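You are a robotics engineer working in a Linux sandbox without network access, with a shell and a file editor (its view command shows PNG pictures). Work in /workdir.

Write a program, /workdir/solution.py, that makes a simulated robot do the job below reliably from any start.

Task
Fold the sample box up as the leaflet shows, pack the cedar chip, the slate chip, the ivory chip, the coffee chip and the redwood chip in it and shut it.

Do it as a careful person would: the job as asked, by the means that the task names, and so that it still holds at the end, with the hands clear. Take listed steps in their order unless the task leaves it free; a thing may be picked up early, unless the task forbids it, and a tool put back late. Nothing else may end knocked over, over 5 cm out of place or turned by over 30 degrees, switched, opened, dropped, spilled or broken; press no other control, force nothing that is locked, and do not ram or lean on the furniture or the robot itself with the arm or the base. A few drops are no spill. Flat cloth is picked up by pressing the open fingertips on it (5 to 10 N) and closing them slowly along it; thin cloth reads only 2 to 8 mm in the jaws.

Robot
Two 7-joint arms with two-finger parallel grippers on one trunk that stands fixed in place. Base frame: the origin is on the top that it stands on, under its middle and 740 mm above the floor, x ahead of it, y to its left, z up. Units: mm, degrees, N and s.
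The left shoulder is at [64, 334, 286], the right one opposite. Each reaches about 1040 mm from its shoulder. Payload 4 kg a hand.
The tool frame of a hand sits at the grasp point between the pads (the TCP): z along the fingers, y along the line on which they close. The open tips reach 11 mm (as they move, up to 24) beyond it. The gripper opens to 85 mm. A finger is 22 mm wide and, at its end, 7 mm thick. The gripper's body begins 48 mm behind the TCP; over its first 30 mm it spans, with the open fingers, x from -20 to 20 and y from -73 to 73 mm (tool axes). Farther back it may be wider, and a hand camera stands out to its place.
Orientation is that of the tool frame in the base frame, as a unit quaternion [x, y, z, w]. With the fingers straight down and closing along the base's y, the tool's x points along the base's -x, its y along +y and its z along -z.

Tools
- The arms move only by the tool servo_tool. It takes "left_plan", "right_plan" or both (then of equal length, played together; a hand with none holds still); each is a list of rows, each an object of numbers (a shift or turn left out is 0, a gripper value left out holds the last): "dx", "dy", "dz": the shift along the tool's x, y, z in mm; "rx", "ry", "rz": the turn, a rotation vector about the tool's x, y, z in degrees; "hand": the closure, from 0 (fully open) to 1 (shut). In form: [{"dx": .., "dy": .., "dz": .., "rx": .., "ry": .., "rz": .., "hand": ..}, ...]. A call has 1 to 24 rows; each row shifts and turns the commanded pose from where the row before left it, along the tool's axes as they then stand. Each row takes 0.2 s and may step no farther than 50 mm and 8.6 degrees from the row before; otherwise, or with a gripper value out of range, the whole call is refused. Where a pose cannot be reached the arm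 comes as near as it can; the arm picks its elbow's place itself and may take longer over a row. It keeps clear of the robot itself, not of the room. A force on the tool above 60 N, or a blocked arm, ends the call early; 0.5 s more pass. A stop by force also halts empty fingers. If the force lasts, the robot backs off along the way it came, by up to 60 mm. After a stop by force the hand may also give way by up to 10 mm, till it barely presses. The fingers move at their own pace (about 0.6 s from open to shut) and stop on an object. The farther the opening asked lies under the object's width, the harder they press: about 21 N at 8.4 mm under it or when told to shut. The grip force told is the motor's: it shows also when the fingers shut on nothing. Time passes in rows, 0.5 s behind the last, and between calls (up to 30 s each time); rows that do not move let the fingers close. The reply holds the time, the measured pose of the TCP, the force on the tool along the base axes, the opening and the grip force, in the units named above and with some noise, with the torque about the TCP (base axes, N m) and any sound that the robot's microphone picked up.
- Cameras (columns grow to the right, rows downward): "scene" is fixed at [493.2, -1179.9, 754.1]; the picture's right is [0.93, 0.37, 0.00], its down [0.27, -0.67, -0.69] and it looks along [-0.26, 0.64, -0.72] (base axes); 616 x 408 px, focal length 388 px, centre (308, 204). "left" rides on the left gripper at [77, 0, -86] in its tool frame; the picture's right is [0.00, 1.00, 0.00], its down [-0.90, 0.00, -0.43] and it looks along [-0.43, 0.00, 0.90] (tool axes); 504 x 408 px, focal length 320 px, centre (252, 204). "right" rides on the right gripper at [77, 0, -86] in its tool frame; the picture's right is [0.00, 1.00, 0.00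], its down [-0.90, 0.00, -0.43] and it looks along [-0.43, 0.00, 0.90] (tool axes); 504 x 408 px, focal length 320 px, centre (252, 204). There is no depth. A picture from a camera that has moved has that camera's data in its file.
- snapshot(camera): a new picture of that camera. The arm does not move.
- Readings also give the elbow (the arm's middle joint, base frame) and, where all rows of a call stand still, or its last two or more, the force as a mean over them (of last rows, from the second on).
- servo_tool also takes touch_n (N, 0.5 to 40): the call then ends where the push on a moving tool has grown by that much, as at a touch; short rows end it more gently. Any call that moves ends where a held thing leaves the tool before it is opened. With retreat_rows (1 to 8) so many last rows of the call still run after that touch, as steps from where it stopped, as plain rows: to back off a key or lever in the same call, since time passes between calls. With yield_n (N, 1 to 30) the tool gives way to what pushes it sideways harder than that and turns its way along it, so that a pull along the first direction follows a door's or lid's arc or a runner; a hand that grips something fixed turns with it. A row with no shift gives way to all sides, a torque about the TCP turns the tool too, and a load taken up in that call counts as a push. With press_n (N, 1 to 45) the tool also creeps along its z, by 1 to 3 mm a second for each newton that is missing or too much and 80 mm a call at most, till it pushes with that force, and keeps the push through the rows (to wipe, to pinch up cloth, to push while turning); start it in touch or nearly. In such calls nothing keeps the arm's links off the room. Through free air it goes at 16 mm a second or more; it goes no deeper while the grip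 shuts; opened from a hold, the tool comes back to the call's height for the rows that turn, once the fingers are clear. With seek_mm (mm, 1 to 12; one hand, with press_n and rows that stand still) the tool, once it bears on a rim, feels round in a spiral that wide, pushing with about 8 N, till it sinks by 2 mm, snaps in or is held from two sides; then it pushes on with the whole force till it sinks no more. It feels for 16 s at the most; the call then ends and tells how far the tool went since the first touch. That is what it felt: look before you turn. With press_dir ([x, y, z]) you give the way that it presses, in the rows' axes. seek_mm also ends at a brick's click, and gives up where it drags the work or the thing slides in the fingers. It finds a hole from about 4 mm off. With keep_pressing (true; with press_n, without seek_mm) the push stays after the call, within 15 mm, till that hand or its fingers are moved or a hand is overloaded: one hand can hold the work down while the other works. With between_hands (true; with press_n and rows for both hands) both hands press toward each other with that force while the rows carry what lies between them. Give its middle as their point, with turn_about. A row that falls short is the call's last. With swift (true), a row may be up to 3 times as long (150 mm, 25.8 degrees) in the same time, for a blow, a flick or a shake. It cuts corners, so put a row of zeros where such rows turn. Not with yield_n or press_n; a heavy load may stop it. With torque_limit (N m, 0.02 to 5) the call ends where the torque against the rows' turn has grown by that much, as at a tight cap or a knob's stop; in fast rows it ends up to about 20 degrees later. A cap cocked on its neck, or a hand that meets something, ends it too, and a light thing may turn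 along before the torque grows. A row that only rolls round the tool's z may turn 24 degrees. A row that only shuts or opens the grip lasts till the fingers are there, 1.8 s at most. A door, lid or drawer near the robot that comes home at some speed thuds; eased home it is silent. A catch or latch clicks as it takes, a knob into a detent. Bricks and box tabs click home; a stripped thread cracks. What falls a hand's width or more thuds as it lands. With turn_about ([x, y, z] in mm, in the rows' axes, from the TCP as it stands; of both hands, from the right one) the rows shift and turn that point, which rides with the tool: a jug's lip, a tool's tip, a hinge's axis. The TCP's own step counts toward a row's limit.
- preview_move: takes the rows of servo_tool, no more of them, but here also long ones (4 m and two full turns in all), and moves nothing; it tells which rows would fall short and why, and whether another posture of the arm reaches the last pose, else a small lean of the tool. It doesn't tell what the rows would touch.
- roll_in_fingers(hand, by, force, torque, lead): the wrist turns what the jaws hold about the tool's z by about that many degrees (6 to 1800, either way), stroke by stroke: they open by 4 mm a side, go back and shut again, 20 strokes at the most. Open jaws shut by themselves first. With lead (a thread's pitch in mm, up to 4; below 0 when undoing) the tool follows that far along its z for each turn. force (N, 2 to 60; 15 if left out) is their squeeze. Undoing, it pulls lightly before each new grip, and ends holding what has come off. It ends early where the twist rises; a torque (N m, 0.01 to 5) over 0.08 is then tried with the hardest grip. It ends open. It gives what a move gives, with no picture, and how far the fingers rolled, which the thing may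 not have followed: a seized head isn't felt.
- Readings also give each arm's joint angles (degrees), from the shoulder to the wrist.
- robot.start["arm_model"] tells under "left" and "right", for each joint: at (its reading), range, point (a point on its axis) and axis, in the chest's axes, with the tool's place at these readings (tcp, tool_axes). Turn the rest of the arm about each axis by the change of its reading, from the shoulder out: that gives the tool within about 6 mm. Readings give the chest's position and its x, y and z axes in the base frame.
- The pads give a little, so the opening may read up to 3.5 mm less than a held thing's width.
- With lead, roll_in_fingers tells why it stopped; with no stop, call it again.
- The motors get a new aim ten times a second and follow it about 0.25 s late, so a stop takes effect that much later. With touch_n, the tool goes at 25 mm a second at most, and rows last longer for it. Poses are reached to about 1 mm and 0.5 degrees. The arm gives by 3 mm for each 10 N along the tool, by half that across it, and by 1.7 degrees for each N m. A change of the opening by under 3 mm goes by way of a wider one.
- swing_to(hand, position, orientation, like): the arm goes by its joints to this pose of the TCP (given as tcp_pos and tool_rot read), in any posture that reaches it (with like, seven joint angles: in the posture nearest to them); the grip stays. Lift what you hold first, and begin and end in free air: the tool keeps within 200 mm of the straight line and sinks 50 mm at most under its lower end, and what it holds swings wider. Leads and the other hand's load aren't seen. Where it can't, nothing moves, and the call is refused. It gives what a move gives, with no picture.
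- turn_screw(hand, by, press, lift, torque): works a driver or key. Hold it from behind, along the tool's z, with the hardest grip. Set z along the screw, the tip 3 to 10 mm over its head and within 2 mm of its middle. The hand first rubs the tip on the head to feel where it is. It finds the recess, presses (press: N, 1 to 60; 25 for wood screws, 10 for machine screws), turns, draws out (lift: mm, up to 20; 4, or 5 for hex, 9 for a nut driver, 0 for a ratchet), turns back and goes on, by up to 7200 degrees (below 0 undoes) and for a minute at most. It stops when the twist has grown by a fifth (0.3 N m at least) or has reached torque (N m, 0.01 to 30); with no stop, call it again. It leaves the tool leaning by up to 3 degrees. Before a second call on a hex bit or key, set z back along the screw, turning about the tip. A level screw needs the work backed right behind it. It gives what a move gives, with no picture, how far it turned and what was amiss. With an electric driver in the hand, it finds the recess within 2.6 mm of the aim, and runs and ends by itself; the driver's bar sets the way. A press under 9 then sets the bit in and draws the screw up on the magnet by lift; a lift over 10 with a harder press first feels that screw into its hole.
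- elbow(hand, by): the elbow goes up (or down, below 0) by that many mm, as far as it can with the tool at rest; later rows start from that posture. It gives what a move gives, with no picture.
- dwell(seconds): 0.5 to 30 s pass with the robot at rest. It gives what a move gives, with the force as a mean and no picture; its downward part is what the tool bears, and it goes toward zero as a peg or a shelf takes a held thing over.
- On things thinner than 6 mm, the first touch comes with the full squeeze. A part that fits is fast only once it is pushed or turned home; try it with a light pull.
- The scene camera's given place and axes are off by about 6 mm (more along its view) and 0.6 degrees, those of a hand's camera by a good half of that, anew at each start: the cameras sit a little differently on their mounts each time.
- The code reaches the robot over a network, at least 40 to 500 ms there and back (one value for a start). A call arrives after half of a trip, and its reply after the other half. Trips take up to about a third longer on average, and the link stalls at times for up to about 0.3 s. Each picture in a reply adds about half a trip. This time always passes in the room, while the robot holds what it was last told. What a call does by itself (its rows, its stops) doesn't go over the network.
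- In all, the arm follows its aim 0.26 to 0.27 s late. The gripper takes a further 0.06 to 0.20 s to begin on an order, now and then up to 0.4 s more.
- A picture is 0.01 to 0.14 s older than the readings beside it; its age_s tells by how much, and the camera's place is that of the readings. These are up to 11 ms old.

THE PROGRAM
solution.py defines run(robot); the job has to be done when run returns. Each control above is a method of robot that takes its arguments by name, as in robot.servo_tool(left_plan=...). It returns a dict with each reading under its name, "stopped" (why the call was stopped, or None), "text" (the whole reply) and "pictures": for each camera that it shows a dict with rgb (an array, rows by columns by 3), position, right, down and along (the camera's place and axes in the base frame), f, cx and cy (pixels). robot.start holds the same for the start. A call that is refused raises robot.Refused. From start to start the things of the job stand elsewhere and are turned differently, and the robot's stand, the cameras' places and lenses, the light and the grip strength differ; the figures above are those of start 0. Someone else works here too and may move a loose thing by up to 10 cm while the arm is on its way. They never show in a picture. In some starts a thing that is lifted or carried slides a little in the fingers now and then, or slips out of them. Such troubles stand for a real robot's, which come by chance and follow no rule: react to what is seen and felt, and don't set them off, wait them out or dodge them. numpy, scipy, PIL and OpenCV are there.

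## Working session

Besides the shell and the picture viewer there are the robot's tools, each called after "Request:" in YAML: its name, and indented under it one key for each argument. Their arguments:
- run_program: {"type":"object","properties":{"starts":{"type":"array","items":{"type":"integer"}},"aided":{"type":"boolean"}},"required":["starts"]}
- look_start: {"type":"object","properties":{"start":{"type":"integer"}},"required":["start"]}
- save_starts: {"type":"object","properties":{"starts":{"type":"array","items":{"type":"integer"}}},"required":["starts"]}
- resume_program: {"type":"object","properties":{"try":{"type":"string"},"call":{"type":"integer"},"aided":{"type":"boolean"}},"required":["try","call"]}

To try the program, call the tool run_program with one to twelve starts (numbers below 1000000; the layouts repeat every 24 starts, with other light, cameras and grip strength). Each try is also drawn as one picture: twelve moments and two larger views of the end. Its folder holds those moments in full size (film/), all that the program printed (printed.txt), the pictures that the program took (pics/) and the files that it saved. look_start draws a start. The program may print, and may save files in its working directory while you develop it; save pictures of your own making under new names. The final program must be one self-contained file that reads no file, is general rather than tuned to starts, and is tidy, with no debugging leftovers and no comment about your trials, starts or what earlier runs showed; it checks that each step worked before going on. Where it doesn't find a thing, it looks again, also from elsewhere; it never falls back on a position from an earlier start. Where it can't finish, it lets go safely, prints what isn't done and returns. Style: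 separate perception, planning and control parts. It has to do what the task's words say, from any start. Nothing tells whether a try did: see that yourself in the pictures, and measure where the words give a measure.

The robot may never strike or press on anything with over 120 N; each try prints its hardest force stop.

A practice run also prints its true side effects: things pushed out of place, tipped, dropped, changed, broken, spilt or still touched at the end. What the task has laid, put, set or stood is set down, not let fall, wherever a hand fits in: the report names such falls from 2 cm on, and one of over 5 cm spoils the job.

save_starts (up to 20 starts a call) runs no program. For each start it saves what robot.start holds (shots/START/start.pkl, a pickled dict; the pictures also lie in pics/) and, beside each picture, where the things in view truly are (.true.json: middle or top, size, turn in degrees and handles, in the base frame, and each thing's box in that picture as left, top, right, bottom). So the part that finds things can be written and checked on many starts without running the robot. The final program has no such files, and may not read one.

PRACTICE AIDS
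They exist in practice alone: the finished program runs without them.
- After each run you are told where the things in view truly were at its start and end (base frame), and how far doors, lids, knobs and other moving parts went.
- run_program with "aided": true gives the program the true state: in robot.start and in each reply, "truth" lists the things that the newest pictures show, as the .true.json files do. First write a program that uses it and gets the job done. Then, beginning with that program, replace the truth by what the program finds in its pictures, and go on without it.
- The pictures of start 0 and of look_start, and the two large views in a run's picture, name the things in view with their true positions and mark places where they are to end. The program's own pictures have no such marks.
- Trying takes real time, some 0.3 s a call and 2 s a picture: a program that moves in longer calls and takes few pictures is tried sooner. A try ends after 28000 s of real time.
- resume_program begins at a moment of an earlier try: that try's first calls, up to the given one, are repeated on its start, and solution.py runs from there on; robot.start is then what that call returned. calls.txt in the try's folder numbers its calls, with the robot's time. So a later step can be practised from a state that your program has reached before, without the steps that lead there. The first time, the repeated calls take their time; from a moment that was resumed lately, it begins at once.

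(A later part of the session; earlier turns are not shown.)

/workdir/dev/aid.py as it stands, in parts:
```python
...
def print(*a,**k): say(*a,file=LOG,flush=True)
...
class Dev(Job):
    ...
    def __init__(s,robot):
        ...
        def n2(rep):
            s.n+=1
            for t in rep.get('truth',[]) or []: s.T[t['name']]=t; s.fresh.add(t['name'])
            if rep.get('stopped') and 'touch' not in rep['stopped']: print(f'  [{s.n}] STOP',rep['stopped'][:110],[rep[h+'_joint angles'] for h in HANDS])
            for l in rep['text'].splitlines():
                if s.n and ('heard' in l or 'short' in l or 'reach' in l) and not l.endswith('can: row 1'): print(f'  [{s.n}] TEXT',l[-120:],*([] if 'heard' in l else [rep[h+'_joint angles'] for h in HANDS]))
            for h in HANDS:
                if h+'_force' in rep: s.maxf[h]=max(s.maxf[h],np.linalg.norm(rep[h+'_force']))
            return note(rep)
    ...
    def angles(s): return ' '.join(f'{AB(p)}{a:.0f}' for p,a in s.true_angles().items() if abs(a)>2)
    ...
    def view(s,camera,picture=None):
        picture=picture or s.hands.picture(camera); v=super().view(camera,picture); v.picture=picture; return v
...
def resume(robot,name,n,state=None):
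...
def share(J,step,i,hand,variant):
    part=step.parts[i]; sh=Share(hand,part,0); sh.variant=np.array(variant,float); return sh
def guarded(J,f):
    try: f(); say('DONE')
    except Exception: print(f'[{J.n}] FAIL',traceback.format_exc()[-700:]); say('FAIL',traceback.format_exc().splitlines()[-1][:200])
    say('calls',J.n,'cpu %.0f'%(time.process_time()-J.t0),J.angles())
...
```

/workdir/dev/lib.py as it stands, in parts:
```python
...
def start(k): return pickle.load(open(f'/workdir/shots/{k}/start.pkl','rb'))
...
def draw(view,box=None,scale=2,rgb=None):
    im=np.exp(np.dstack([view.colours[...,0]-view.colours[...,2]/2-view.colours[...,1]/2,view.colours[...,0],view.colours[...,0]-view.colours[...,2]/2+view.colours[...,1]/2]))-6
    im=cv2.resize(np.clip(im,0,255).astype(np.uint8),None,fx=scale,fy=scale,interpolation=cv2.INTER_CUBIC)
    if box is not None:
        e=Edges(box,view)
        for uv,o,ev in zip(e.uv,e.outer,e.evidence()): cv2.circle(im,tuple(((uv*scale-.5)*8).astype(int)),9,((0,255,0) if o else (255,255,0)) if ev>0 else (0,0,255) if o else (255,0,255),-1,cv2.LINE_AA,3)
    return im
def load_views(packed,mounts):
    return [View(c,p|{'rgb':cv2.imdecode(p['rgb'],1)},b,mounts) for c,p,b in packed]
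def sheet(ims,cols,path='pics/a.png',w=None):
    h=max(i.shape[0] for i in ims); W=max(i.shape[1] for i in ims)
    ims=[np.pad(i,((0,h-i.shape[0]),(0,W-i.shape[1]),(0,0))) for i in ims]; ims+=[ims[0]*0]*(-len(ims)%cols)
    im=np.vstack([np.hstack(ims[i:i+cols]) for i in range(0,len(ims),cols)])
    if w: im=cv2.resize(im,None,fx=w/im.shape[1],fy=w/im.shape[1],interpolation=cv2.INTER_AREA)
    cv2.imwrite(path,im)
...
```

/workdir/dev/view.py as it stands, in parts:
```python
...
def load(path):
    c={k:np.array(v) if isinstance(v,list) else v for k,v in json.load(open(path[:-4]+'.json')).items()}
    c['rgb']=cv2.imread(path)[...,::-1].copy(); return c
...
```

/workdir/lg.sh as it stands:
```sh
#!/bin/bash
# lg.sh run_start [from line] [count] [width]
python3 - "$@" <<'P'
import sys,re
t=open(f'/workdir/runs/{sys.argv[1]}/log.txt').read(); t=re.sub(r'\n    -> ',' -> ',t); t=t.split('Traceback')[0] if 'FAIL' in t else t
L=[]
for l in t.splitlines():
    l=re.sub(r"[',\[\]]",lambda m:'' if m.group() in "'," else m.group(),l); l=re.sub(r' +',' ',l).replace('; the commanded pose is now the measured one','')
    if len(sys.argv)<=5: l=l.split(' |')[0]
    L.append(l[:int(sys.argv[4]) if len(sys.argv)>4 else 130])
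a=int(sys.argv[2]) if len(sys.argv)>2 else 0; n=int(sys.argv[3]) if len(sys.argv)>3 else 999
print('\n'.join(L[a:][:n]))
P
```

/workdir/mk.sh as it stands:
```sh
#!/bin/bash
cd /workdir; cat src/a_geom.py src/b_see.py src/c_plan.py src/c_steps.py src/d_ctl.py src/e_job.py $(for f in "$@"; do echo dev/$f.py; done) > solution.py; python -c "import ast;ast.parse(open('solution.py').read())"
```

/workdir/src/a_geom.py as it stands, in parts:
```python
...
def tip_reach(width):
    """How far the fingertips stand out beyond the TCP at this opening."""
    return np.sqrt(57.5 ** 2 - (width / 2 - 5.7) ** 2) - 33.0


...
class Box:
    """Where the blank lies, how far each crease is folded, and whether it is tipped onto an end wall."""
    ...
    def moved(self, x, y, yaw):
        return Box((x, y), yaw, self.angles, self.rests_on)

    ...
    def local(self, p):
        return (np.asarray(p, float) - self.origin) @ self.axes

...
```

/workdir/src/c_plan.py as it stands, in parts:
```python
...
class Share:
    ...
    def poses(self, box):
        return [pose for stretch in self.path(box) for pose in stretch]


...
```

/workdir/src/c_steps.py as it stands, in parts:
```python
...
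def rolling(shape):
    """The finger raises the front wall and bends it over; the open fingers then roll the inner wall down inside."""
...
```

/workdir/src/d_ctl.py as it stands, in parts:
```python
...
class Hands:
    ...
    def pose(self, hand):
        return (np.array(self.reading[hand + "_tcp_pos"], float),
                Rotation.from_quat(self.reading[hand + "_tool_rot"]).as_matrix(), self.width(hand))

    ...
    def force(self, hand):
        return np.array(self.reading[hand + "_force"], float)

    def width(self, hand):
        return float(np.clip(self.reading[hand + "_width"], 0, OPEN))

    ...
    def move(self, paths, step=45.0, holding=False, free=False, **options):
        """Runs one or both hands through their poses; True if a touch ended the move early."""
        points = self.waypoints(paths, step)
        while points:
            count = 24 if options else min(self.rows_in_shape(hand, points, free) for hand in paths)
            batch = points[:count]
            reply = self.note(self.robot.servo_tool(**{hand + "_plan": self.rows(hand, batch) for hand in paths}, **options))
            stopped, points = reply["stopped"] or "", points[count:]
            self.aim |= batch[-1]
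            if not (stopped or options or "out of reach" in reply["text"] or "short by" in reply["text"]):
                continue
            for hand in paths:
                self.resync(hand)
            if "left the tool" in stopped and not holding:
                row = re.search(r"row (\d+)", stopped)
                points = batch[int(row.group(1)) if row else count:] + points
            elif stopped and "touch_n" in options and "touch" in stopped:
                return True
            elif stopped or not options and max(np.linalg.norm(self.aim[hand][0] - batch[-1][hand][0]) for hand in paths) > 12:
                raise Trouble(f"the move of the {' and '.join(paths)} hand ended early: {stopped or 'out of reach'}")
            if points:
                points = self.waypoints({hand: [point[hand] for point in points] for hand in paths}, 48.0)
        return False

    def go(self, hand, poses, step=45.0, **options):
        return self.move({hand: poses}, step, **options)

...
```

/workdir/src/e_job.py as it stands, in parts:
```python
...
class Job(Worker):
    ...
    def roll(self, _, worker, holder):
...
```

```bash
cd /workdir && sed -i 's/and "touch" in stopped:/and "as much as was asked" in stopped:/' src/d_ctl.py && sed -i "s/'touch' not in rep\['stopped'\]/'was asked' not in rep['stopped']/" dev/aid.py && cat >> dev/aid.py <<'E'
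def verbose(J,h,chunk=3,n=30,pic=True):
    H=J.hands; go=H.go
    def g(hand,poses,step=45.,**o):
        if hand!=h or o: return go(hand,poses,step,**o)
        for i in range(0,len(poses),chunk):
            go(hand,poses[i:i+chunk],step)
            if pic: J.view(h)
            print(f'   [{J.n}]',J.box.local(H.pose(h)[0]+H.pose(h)[1][:,2]*tip_reach(H.width(h))),'w%.1f'%H.width(h),H.force(h)@J.box.axes,J.angles()[:n])
    H.go=g
E
cat > dev/t1.py <<'E'
def run(robot):
    if robot.start['right_tcp_pos'][1]<-450: J=resume(robot,'086_start19',255); a,b=('right',[0,-20,1,0]),('left',[0,68,0,42,1])
    else: J=resume(robot,'086_start14',270); a,b=('left',[25,0,-1,0]),('right',[25,68,200,24,1])
    st=rolling(J.box.moved(0,0,0)); verbose(J,a[0])
    guarded(J,lambda:J.roll('x',share(J,st,0,*a),share(J,st,1,*b)))
E
./mk.sh aid t1
```

```text
(no output)
```

Request:
resume_program:
  try: "086_start19"
  call: 255
  aided: true

```text
start 19: the program ran to its end; ended at 701 s after 49 calls; force stops 0; side effects: none; picture: runs/087_start19/film.png
truly, at the start (base frame, mm): sample box middle [254.0, -521.0, 2.0], turned -175.0 degrees; cedar chip middle [336.0, -250.0, 10.0], turned 133.0 degrees; sample box inside top [254.0, -523.0, 3.0], turned -175.0 degrees; slate chip middle [414.0, -157.0, 10.0], turned 1.0 degrees; ivory chip middle [133.0, -109.0, 10.0], turned -110.0 degrees; coffee chip middle [274.0, -149.0, 10.0], turned -157.0 degrees; redwood chip middle [122.0, -242.0, 10.0], turned 107.0 degrees; sample box left side middle [389.0, -510.0, 2.0], turned to 0.0 degrees (shut 90.0, open 0.0); sample box left back ear middle [398.0, -620.0, 2.0], turned to 0.0 degrees (shut 90.0, open 0.0); sample box left front ear middle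 [380.0, -398.0, 2.0], turned to -0.0 degrees (shut 90.0, open 0.0); sample box left lid wing middle [397.0, -729.0, 2.0], turned to 0.0 degrees (shut 90.0, open 0.0); green t-shirt middle [242.0, 54.0, 41.0], its own corners (two of the hem, then the upper outer ends) [[378.0, 10.0, 2.0], [242.0, 35.0, 1.0], [328.0, 131.0, 3.0], [312.0, -25.0, 1.0]], the middle of its top edge [102.0, 63.0, 9.0], 13% lying open; sample box back wall middle [263.0, -631.0, 2.0], turned to -0.0 degrees (shut 90.0, open 0.0); sample box front wall middle [245.0, -411.0, 2.0], turned to -0.0 degrees (shut 90.0, open 0.0); sample box lid middle [272.0, -737.0, 2.0], turned to 0.0 degrees (shut 90.0, open 0.0); sample box wall top middle [243.0, -383.0, 2.0], turned to -0.0 degrees (shut 90.0, open 0.0)
truly, at the end (base frame, mm): sample box middle [291.0, -580.0, 2.0], turned -56.0 degrees; cedar chip middle [336.0, -250.0, 10.0], turned 133.0 degrees; sample box inside top [292.0, -579.0, 3.0], turned -56.0 degrees; slate chip middle [414.0, -157.0, 10.0], turned 1.0 degrees; ivory chip middle [133.0, -109.0, 10.0], turned -110.0 degrees; coffee chip middle [274.0, -149.0, 10.0], turned -157.0 degrees; redwood chip middle [122.0, -242.0, 10.0], turned 107.0 degrees; sample box back wall middle [383.0, -518.0, 2.0], turned to 0.0 degrees (shut 90.0, open 0.0); sample box wall top middle [222.0, -627.0, 50.0], turned to 77.7 degrees (shut 90.0, open 0.0); sample box inner wall middle [225.0, -625.0, 27.0], turned to 101.3 degrees (shut 90.0, open 0.0); sample box front wall middle [219.0, -629.0, 26.0], turned to 89.6 degrees (shut 90.0, open 0.0); sample box left back ear middle [315.0, -421.0, 25.0], turned to -13.8 degrees (shut 90.0, open 0.0); sample box left side middle [228.0,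 -488.0, 26.0], turned to 89.6 degrees (shut 90.0, open 0.0); sample box right back ear middle [449.0, -625.0, 26.0], turned to -32.7 degrees (shut 90.0, open 0.0); sample box right side middle [354.0, -672.0, 26.0], turned to 90.2 degrees (shut 90.0, open 0.0); sample box lid middle [470.0, -459.0, 2.0], turned to -0.0 degrees (shut 90.0, open 0.0)
truly, parts that move: sample box left side turns from 90 (shut) to 0 (open) degrees: 0 at the start, 0 to 147.3 on the way, 89.6 at the end; sample box left back ear turns from 90 (shut) to 0 (open) degrees: 0 at the start, -30.3 to 1.1 on the way, -13.8 at the end; sample box left front ear turns from 90 (shut) to 0 (open) degrees: -0 at the start, -30.4 to 143 on the way, 89.6 at the end; sample box left lid wing turns from 90 (shut) to 0 (open) degrees: 0 at the start, 0 to 0.2 on the way, 0.2 at the end; sample box back wall turns from 90 (shut) to 0 (open) degrees: -0 at the start, -2.5 to 0.4 on the way, 0 at the end; sample box front wall turns from 90 (shut) to 0 (open) degrees: -0 at the start, -0 to 90.7 on the way, 89.6 at the end; sample box lid turns from 90 (shut) to 0 (open) degrees: 0 at the start, -0.8 to 0 on the way, -0 at the end; sample box wall top turns from 90 (shut) to 0 (open) degrees: -0 at the start, -0 to 97.9 on the way, 77.7 at the end
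DONE
calls 304 cpu 2 fw90 wt78 iw101 rs90 rfe90 rbe-33 ls90 lfe90 lbe-14
```

Request:
resume_program:
  try: "086_start14"
  call: 270
  aided: true

```text
start 14: the program ran to its end; ended at 733 s after 55 calls; force stops 0; side effects: none; picture: runs/088_start14/film.png
truly, at the start (base frame, mm): sample box middle [506.0, -317.0, 2.0], turned -127.0 degrees; cedar chip middle [345.0, -90.0, 10.0], turned -42.0 degrees; sample box inside top [507.0, -318.0, 3.0], turned -127.0 degrees; slate chip middle [134.0, -145.0, 10.0], turned 45.0 degrees; ivory chip middle [385.0, 70.0, 10.0], turned 132.0 degrees; coffee chip middle [491.0, -56.0, 10.0], turned 165.0 degrees; redwood chip middle [259.0, -35.0, 10.0], turned 159.0 degrees; sample box left front ear middle [496.0, -141.0, 2.0], turned to 0.0 degrees (shut 90.0, open 0.0); sample box right back ear middle [514.0, -491.0, 2.0], turned to 0.0 degrees (shut 90.0, open 0.0); sample box right side middle [425.0, -425.0, 2.0], turned to -0.0 degrees (shut 90.0, open 0.0); sample box back wall middle [595.0, -383.0, 2.0], turned to -0.0 degrees (shut 90.0, open 0.0); leaflet middle [281.0, -500.0, 133.0], turned 149.0 degrees; sample box left side middle [587.0, -208.0, 2.0], turned to -0.0 degrees (shut 90.0, open 0.0); sample box right lid wing middle [607.0, -548.0, 2.0], turned to 0.0 degrees (shut 90.0, open 0.0); sample box lid middle [679.0, -446.0, 2.0], turned to 0.0 degrees (shut 90.0, open 0.0); sample box right front ear middle [335.0, -358.0, 2.0], turned to 0.0 degrees (shut 90.0, open 0.0)
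truly, at the end (base frame, mm): sample box middle [472.0, -276.0, 2.0], turned -128.0 degrees; cedar chip middle [345.0, -90.0, 10.0], turned -42.0 degrees; sample box inside top [473.0, -277.0, 3.0], turned -128.0 degrees; slate chip middle [134.0, -145.0, 10.0], turned 45.0 degrees; ivory chip middle [385.0, 70.0, 10.0], turned 132.0 degrees; coffee chip middle [491.0, -56.0, 10.0], turned 165.0 degrees; redwood chip middle [259.0, -35.0, 10.0], turned 159.0 degrees; sample box wall top middle [406.0, -225.0, 50.0], turned to 76.1 degrees (shut 90.0, open 0.0); sample box inner wall middle [409.0, -227.0, 28.0], turned to 102.8 degrees (shut 90.0, open 0.0); sample box back wall middle [559.0, -344.0, 2.0], turned to 0.1 degrees (shut 90.0, open 0.0); sample box front wall middle [403.0, -223.0, 26.0], turned to 89.6 degrees (shut 90.0, open 0.0); sample box right back ear middle [482.0, -439.0, 25.0], turned to -22.5 degrees (shut 90.0, open 0.0); sample box right side middle [403.0, -364.0, 26.0], turned to 90.0 degrees (shut 90.0, open 0.0); sample box left back ear middle [632.0, -248.0, 25.0], turned to -19.2 degrees (shut 90.0, open 0.0); sample box lid middle [642.0, -409.0, 2.0], turned to -0.1 degrees (shut 90.0, open 0.0); sample box left side middle [540.0, -188.0, 26.0], turned to 90.0 degrees (shut 90.0, open 0.0)
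truly, parts that move: sample box left front ear turns from 90 (shut) to 0 (open) degrees: 0 at the start, -40.3 to 147.7 on the way, 89.6 at the end; sample box right back ear turns from 90 (shut) to 0 (open) degrees: 0 at the start, -46 to 0.4 on the way, -22.5 at the end; sample box right side turns from 90 (shut) to 0 (open) degrees: -0 at the start, -0 to 151.1 on the way, 90 at the end; sample box back wall turns from 90 (shut) to 0 (open) degrees: -0 at the start, -2.2 to 3.5 on the way, 0.1 at the end; sample box left side turns from 90 (shut) to 0 (open) degrees: -0 at the start, -0 to 149.6 on the way, 90 at the end; sample box right lid wing turns from 90 (shut) to 0 (open) degrees: 0 at the start, 0 to 0.2 on the way, 0.2 at the end; sample box lid turns from 90 (shut) to 0 (open) degrees: 0 at the start, -0.2 to 0.1 on the way, -0.1 at the end; sample box right front ear turns from 90 (shut) to 0 (open) degrees: 0 at the start, -46.1 to 142.3 on the way, 89.6 at the end
DONE
calls 325 cpu 2 fw90 wt76 iw103 rs90 rfe90 rbe-22 ls89 lfe90 lbe-19
```

```bash
cd /workdir; ./lg.sh 087_start19 0 40; ./lg.sh 088_start14 0 40
```

```text
[255] roll x (r [0 -20 1 0]) (l [0 68 0 42 1])
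 [261] [ 0.7 -183.3 32.6] w0.0 [ 0.8 -4.9 3.4] fw33 rs90 rfe86 rbe-33 ls88 lf
 [263] [ 0.2 -149.9 71.3] w0.0 [ 0.4 -2.1 0. ] fw57 wt4 iw3 rs90 rfe88 rbe-33
 [265] [ 0.7 -105.1 91.5] w0.0 [ 0.1 -2.1 -0.4] fw82 wt6 iw5 rs90 rfe89 rbe-33
 [267] [ 1.1 -71.7 89.5] w0.0 [ 0.3 -3.4 2.1] fw91 wt20 iw13 rs90 rfe90 rbe-
 [269] [ 1.5 -52.2 67. ] w0.0 [ 0.6 -3.6 2.9] fw91 wt59 iw13 rs89 rfe93 rbe-
 [271] [ 1.4 -55.3 58.5] w16.0 [-0.2 0.9 3.6] fw89 wt77 iw11 rs89 rfe90 rbe-
 [273] [ 1.6 -67.9 58.2] w40.3 [0.5 0.4 2.1] fw87 wt80 iw8 rs89 rfe89 rbe-3
 [275] [ 1.7 -72. 58.9] w48.7 [-0.6 0.5 2.9] fw87 wt80 iw8 rs89 rfe89 rbe-3
 [277] [ 1.8 -69.9 36.2] w40.3 [-0.7 -1.5 8.4] fw89 wt98 iw22 rs90 rfe90 rbe-
 [279] [ 2.5 -74.3 19.4] w28.5 [-0.3 -2.8 9.2] fw90 wt98 iw51 rs90 rfe90 rbe-
 [281] [ 2.5 -78.2 18.8] w21.5 [1.6 5.8 5.8] fw89 wt95 iw65 rs90 rfe90 rbe-
 [283] [ 2.4 -78.4 18.8] w21.5 [0.5 2.8 6.4] fw89 wt94 iw66 rs90 rfe90 rbe-
 [285] [ 2.5 -78.5 18.8] w21.5 [2. 3.1 6.8] fw89 wt94 iw67 rs90 rfe90 rbe-
 [287] [ 1.8 -80.7 19.9] w20.0 [2.5 4.6 3.1] fw89 wt88 iw75 rs90 rfe90 rbe-
 [289] [ 1.6 -81.7 17.5] w18.1 [0.1 4.2 6.4] fw89 wt82 iw84 rs90 rfe90 rbe-
 [291] [ 1.2 -82. 19.2] w17.0 [-2.1 2.6 7.7] fw89 wt80 iw87 rs90 rfe90 rbe-
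 [293] [ 1.6 -83.3 20.1] w14.3 [0.4 0.3 6.7] fw89 wt73 iw99 rs90 rfe90 rbe-
 [295] [ 2.1 -85.6 18. ] w9.6 [ 1.3 -2.8 8.5] fw90 wt75 iw105 rs90 rfe90 rbe
 [297] [ 1.1 -85.5 18.1] w9.6 [-2.5 -3.8 3.4] fw90 wt75 iw105 rs90 rfe90 rbe
 [299] [ 0.6 -81.5 14.7] w30.4 [-0.1 -0.2 -1.4] fw90 wt77 iw102 rs90 rfe90 rbe
 [301] [ -0.1 -82.9 103.5] w30.4 [ 0.3 0.9 -0.5] fw90 wt77 iw102 rs90 rfe90 rbe -> F 24 10
[270] roll x (l [25 0 -1 0]) (r [25 68 200 24 1])
 [276] [ 24.4 -194.7 7.2] w0.3 [-1.3 -5.6 0.5] fw16 rs90 rfe83 rbe-22 ls89 lf
 [278] [ 24.7 -159.2 59.9] w0.3 [ 0.4 -3.4 1.2] fw45 wt8 iw7 rs87 rfe84 rbe-22
 [280] [ 23.4 -106.2 89.4] w0.3 [ 0.4 -1.7 1.1] fw79 wt7 iw6 rs86 rfe88 rbe-22
 [282] [ 24.7 -71.8 86.1] w0.3 [ 1. -4.3 0.6] fw91 wt18 iw13 rs86 rfe90 rbe-
 [284] [ 24.5 -51. 64.7] w0.3 [ 0.3 -0.9 4.4] fw91 wt57 iw13 rs86 rfe93 rbe-
 [286] [ 24.5 -55.2 56.3] w15.9 [0.1 0.8 4.5] fw89 wt74 iw10 rs88 rfe92 rbe-
 [288] [ 24.1 -67.8 56.6] w40.6 [0.8 1.6 3.5] fw85 wt80 iw9 rs88 rfe89 rbe-2
 [290] [ 24. -72.1 56. ] w48.8 [-0.8 0.8 3.2] fw84 wt81 iw8 rs88 rfe89 rbe-2
 [292] [ 24.1 -66.8 33.3] w39.6 [ 0. -1.5 6.1] fw88 wt98 iw21 rs90 rfe90 rbe-
 [293] STOP stopped in row 3 (left hand): the held thing left the tool [[60.7 64.2 2.6 47.8 -2.2 67.5 -110.9] [-17.4 43.1 1.8 110.
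 [294] [ 24.7 -71.6 17.5] w28.0 [0.5 1.1 0.8] fw89 wt97 iw52 rs90 rfe90 rbe-
 [296] [ 24.8 -75.3 16.8] w20.6 [ 1.1 11.1 2.5] fw89 wt95 iw65 rs90 rfe90 rbe-
 [298] [ 24.7 -75.6 16.8] w20.6 [0.1 8. 4.6] fw89 wt94 iw66 rs90 rfe90 rbe-
 [300] [ 24.7 -75.7 16.8] w20.6 [-1.3 7.4 5.1] fw89 wt93 iw67 rs90 rfe90 rbe-
 [302] [ 23. -77.7 18.5] w20.0 [0.6 8.9 2.8] fw89 wt92 iw69 rs90 rfe90 rbe-
 [304] [ 23.7 -78.2 20. ] w19.2 [-1. 8.5 3.1] fw89 wt90 iw72 rs90 rfe90 rbe-
 [306] [ 23.5 -79.3 20. ] w17.3 [-1.8 4.7 6. ] fw89 wt83 iw82 rs90 rfe90 rbe-
 [308] [ 23.2 -80.7 20.8] w14.9 [-1.9 3.3 7.1] fw89 wt75 iw95 rs90 rfe90 rbe-
 [310] [ 24.2 -81. 20.9] w13.8 [-1.9 2.6 5.1] fw89 wt74 iw98 rs90 rfe90 rbe-
 [312] [ 24. -81.5 20. ] w12.7 [-2.8 2. 8. ] fw89 wt71 iw103 rs90 rfe90 rbe
 [314] [ 23.9 -81.5 19.7] w11.8 [-1. 3.9 5. ] fw90 wt70 iw104 rs90 rfe90 rbe
 [316] [ 24.7 -81.6 18.9] w11.8 [-0.1 4.2 3.2] fw90 wt70 iw105 rs90 rfe90 rbe
 [318] [ 23.9 -82.7 18.4] w9.2 [-2.7 2.1 5.5] fw90 wt71 iw109 rs90 rfe90 rbe
 [320] [ 25.9 -83.4 12.9] w30.3 [ 0.3 0.3 -0.1] fw90 wt75 iw104 rs90 rfe90 rbe
 [322] [ 25.7 -83.5 99.9] w30.3 [ 0.1 -0.4 -0.4] fw90 wt76 iw103 rs90 rfe90 rbe -> F 11 26
```

```bash
cd /workdir; sed -n 256,283p runs/086_start19/calls.txt | tr '\n' ';'; echo; sed -n 271,300p runs/086_start14/calls.txt | tr '\n' ';'; ls runs/086_start19/pics | sed -n '1,200p' | grep png | tr '\n' ' ' | cut -c1-300; cat > /tmp/a.py <<'E'
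exec(open('/workdir/dev/lib.py').read())
ims=[]
for r,lo,hi in (('086_start19',256,345),('086_start14',271,345)):
  for f in sorted(glob.glob(f'runs/{r}/loc*.pkl')):
    n=int(f[-8:-4])
    if lo<=n<=hi:
        L=pickle.load(open(f,'rb')); T=L['T']; print(r,n,[v[0] for v in L['views']],[T['sample box '+p]['now'] for p in ('front wall','wall top','inner wall')],T['sample box']['centre'],T['sample box']['yaw'])
E
python /tmp/a.py
```

```text
256 647.8 s servo_tool;257 650.2 s servo_tool;258 650.5 s snapshot;259 650.9 s snapshot;260 656.7 s servo_tool;261 661.3 s servo_tool;262 663.5 s servo_tool;263 665.1 s servo_tool;264 666.5 s servo_tool;265 667.9 s servo_tool;266 668.9 s servo_tool;267 671.4 s servo_tool;268 673.8 s servo_tool;269 676.2 s servo_tool;270 678.8 s servo_tool;271 681.6 s servo_tool;272 683.6 s servo_tool;273 686.8 s servo_tool;274 690.2 s servo_tool;275 694.5 s servo_tool;276 696.5 s swing_to;277 696.7 s snapshot;278 697.1 s snapshot;279 700.5 s servo_tool;280 701.8 s swing_to;281 706.0 s servo_tool;282 706.3 s snapshot;283 706.7 s snapshot;
271 671.8 s servo_tool;272 674.2 s servo_tool;273 674.6 s snapshot;274 675.0 s snapshot;275 681.0 s servo_tool;276 686.5 s servo_tool;277 688.0 s servo_tool;278 689.9 s servo_tool;279 691.4 s servo_tool;280 692.9 s servo_tool;281 693.9 s servo_tool;282 696.4 s servo_tool;283 698.8 s servo_tool;284 701.3 s servo_tool;285 704.2 s servo_tool;286 707.1 s servo_tool;287 709.1 s servo_tool;288 712.2 s servo_tool;289 715.1 s servo_tool;290 720.0 s servo_tool;291 721.9 s swing_to;292 725.4 s servo_tool;293 727.1 s swing_to;294 730.4 s servo_tool;295 732.1 s swing_to;296 732.5 s snapshot;297 732.9 s snapshot;298 737.5 s servo_tool;299 741.4 s servo_tool;300 743.0 s swing_to;000_left.png 000_right.png 000_scene.png 008_left.png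 013_left.png 020_left.png 027_right.png 031_right.png 034_right.png 038_right.png 041_right.png 046_right.png 064_right.png 070_right.png 072_right.png 076_left.png 081_left.png 082_scene.png 098_scene.png 099_right.png 102_right.png 103_left.png
086_start19 259 ['right', 'left'] [32.0, 1.1, 1.2] [292.0, -582.0, 1.0] -55.0
086_start19 278 ['right', 'scene'] [49.8, 54.8, 41.5] [290.0, -580.0, 2.0] -56.0
086_start19 283 ['scene', 'right'] [49.8, 54.8, 41.5] [290.0, -580.0, 2.0] -56.0
086_start19 287 ['right', 'left'] [49.3, 54.7, 41.4] [291.0, -586.0, 2.0] -56.0
086_start19 302 ['right', 'scene'] [14.9, 55.9, 43.0] [290.0, -583.0, 2.0] -56.0
086_start19 309 ['scene', 'right'] [14.9, 55.9, 43.0] [290.0, -583.0, 2.0] -56.0
086_start19 314 ['scene', 'right'] [15.1, 55.8, 42.9] [248.0, -625.0, 2.0] -36.0
086_start19 323 ['scene', 'right'] [15.1, 55.8, 42.9] [248.0, -625.0, 2.0] -36.0
086_start19 327 ['right', 'left'] [15.6, 55.8, 42.9] [249.0, -631.0, 1.0] -36.0
086_start19 342 ['right', 'scene'] [14.4, 46.2, 36.5] [249.0, -630.0, 2.0] -36.0
086_start14 274 ['left', 'right'] [16.0, 1.2, 1.2] [471.0, -277.0, 1.0] -128.0
086_start14 297 ['left', 'scene'] [50.1, 54.3, 40.0] [472.0, -277.0, 2.0] -128.0
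086_start14 302 ['scene', 'left'] [50.1, 54.3, 40.0] [472.0, -277.0, 2.0] -128.0
086_start14 306 ['left', 'right'] [50.1, 54.3, 40.0] [472.0, -277.0, 1.0] -128.0
086_start14 321 ['left', 'scene'] [17.1, 55.8, 40.1] [473.0, -277.0, 2.0] -128.0
086_start14 329 ['scene', 'left'] [17.1, 55.8, 40.1] [473.0, -277.0, 2.0] -128.0
086_start14 333 ['left', 'right'] [17.1, 55.8, 40.1] [473.0, -277.0, 1.0] -128.0
```

```bash
cd /workdir && cat > dev/show.py <<'E'
exec(open('/workdir/dev/lib.py').read())
ims=[]
for a in sys.argv[1:]:
    r,ns=a.split(':')
    for n in ns.split(','):
        L=pickle.load(open(f'runs/{r}/loc{int(n):04d}.pkl','rb')); b=Box(*L['box'])
        for v in load_views(L['views'],L['mounts']): im=draw(v,b,1); cv2.putText(im,f'{n} {v.camera}',(5,20),0,.6,(0,255,255),2); ims.append(im[:,:504] if v.camera!='scene' else im[:,56:560])
sheet(ims,3 if len(ims)%2 or len(ims)==6 else 2 if len(ims)<5 else 4)
E
python dev/show.py 086_start4:225,234,243
```

```text
(no output)
```

View /workdir/pics/a.png

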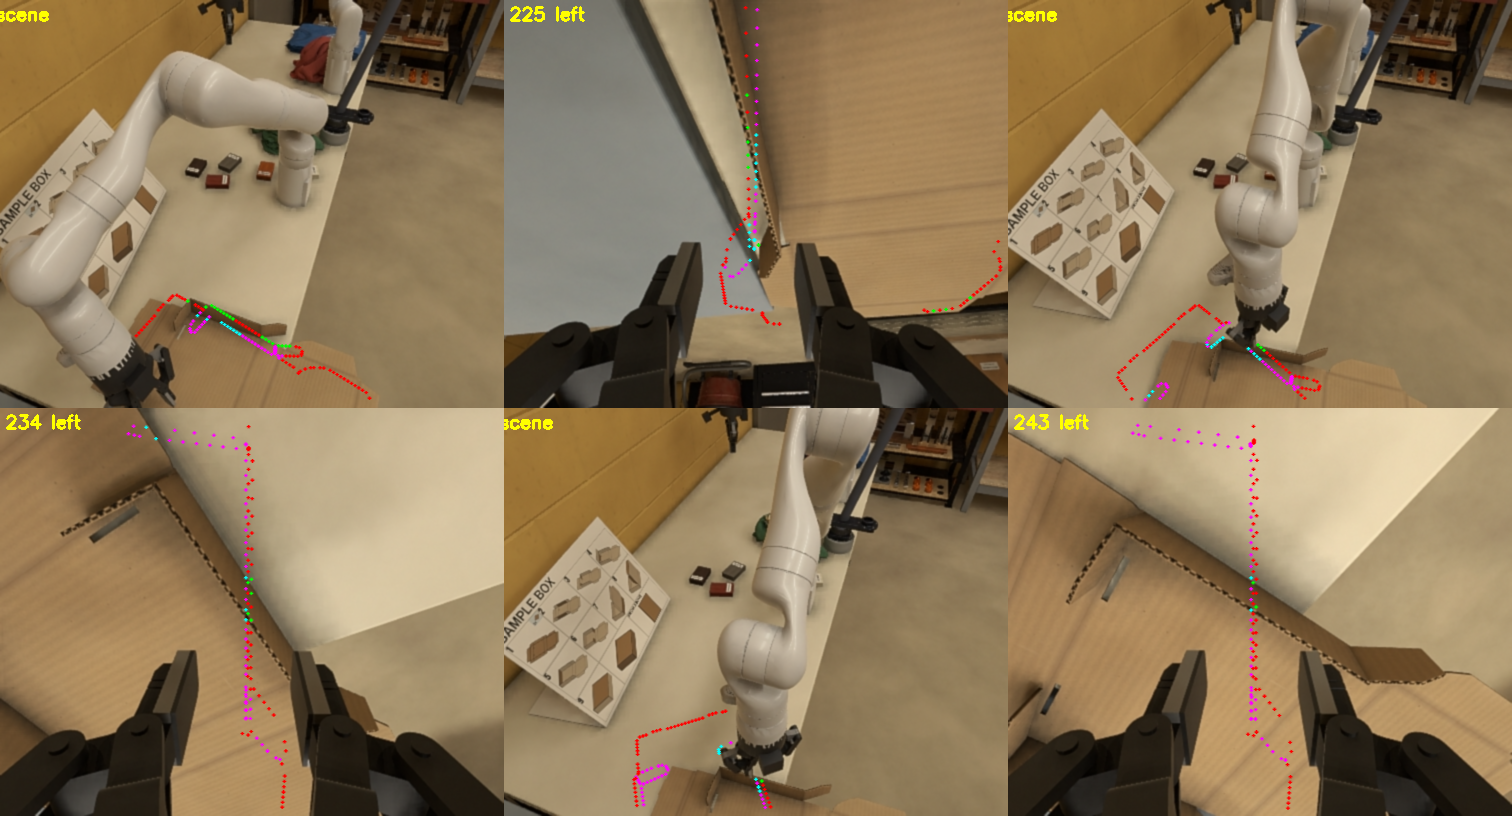

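```bash
cd /workdir && ls && wc -l src/*.py dev/*.py && cat mk.sh lg.sh
```

```text
dev
lg.sh
mk.sh
pics
runs
shots
solution.py
src
start0
   230 src/a_geom.py
   421 src/b_see.py
   583 src/c_plan.py
   344 src/c_steps.py
   157 src/d_ctl.py
   507 src/e_job.py
    86 dev/aid.py
    66 dev/base.py
    30 dev/e1.py
    19 dev/e2.py
    35 dev/e3.py
    39 dev/e4.py
    36 dev/e5.py
    12 dev/e6.py
     8 dev/e7.py
    38 dev/f1.py
    15 dev/f2.py
    17 dev/f3.py
    52 dev/fake.py
   588 dev/g0.py
    28 dev/g1.py
     4 dev/g2.py
     6 dev/g3.py
    26 dev/j1.py
     7 dev/j2.py
    34 dev/lib.py
    20 dev/m1.py
     7 dev/m2.py
     8 dev/off.py
    13 dev/p0.py
    21 dev/p1.py
    21 dev/p2.py
    14 dev/p3.py
    19 dev/p4.py
     6 dev/p5.py
    15 dev/p6.py
     9 dev/p7.py
    14 dev/rooms.py
    11 dev/sheet.py
     8 dev/show.py
    20 dev/survey.py
     5 dev/t1.py
    12 dev/view.py
  3611 total
#!/bin/bash
cd /workdir; cat src/a_geom.py src/b_see.py src/c_plan.py src/c_steps.py src/d_ctl.py src/e_job.py $(for f in "$@"; do echo dev/$f.py; done) > solution.py; python -c "import ast;ast.parse(open('solution.py').read())"
#!/bin/bash
# lg.sh run_start [from line] [count] [width]
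python3 - "$@" <<'P'
import sys,re
t=open(f'/workdir/runs/{sys.argv[1]}/log.txt').read(); t=re.sub(r'\n    -> ',' -> ',t); t=t.split('Traceback')[0] if 'FAIL' in t else t
L=[]
for l in t.splitlines():
    l=re.sub(r"[',\[\]]",lambda m:'' if m.group() in "'," else m.group(),l); l=re.sub(r' +',' ',l).replace('; the commanded pose is now the measured one','')
    if len(sys.argv)<=5: l=l.split(' |')[0]
    L.append(l[:int(sys.argv[4]) if len(sys.argv)>4 else 130])
a=int(sys.argv[2]) if len(sys.argv)>2 else 0; n=int(sys.argv[3]) if len(sys.argv)>3 else 999
print('\n'.join(L[a:][:n]))
P
```

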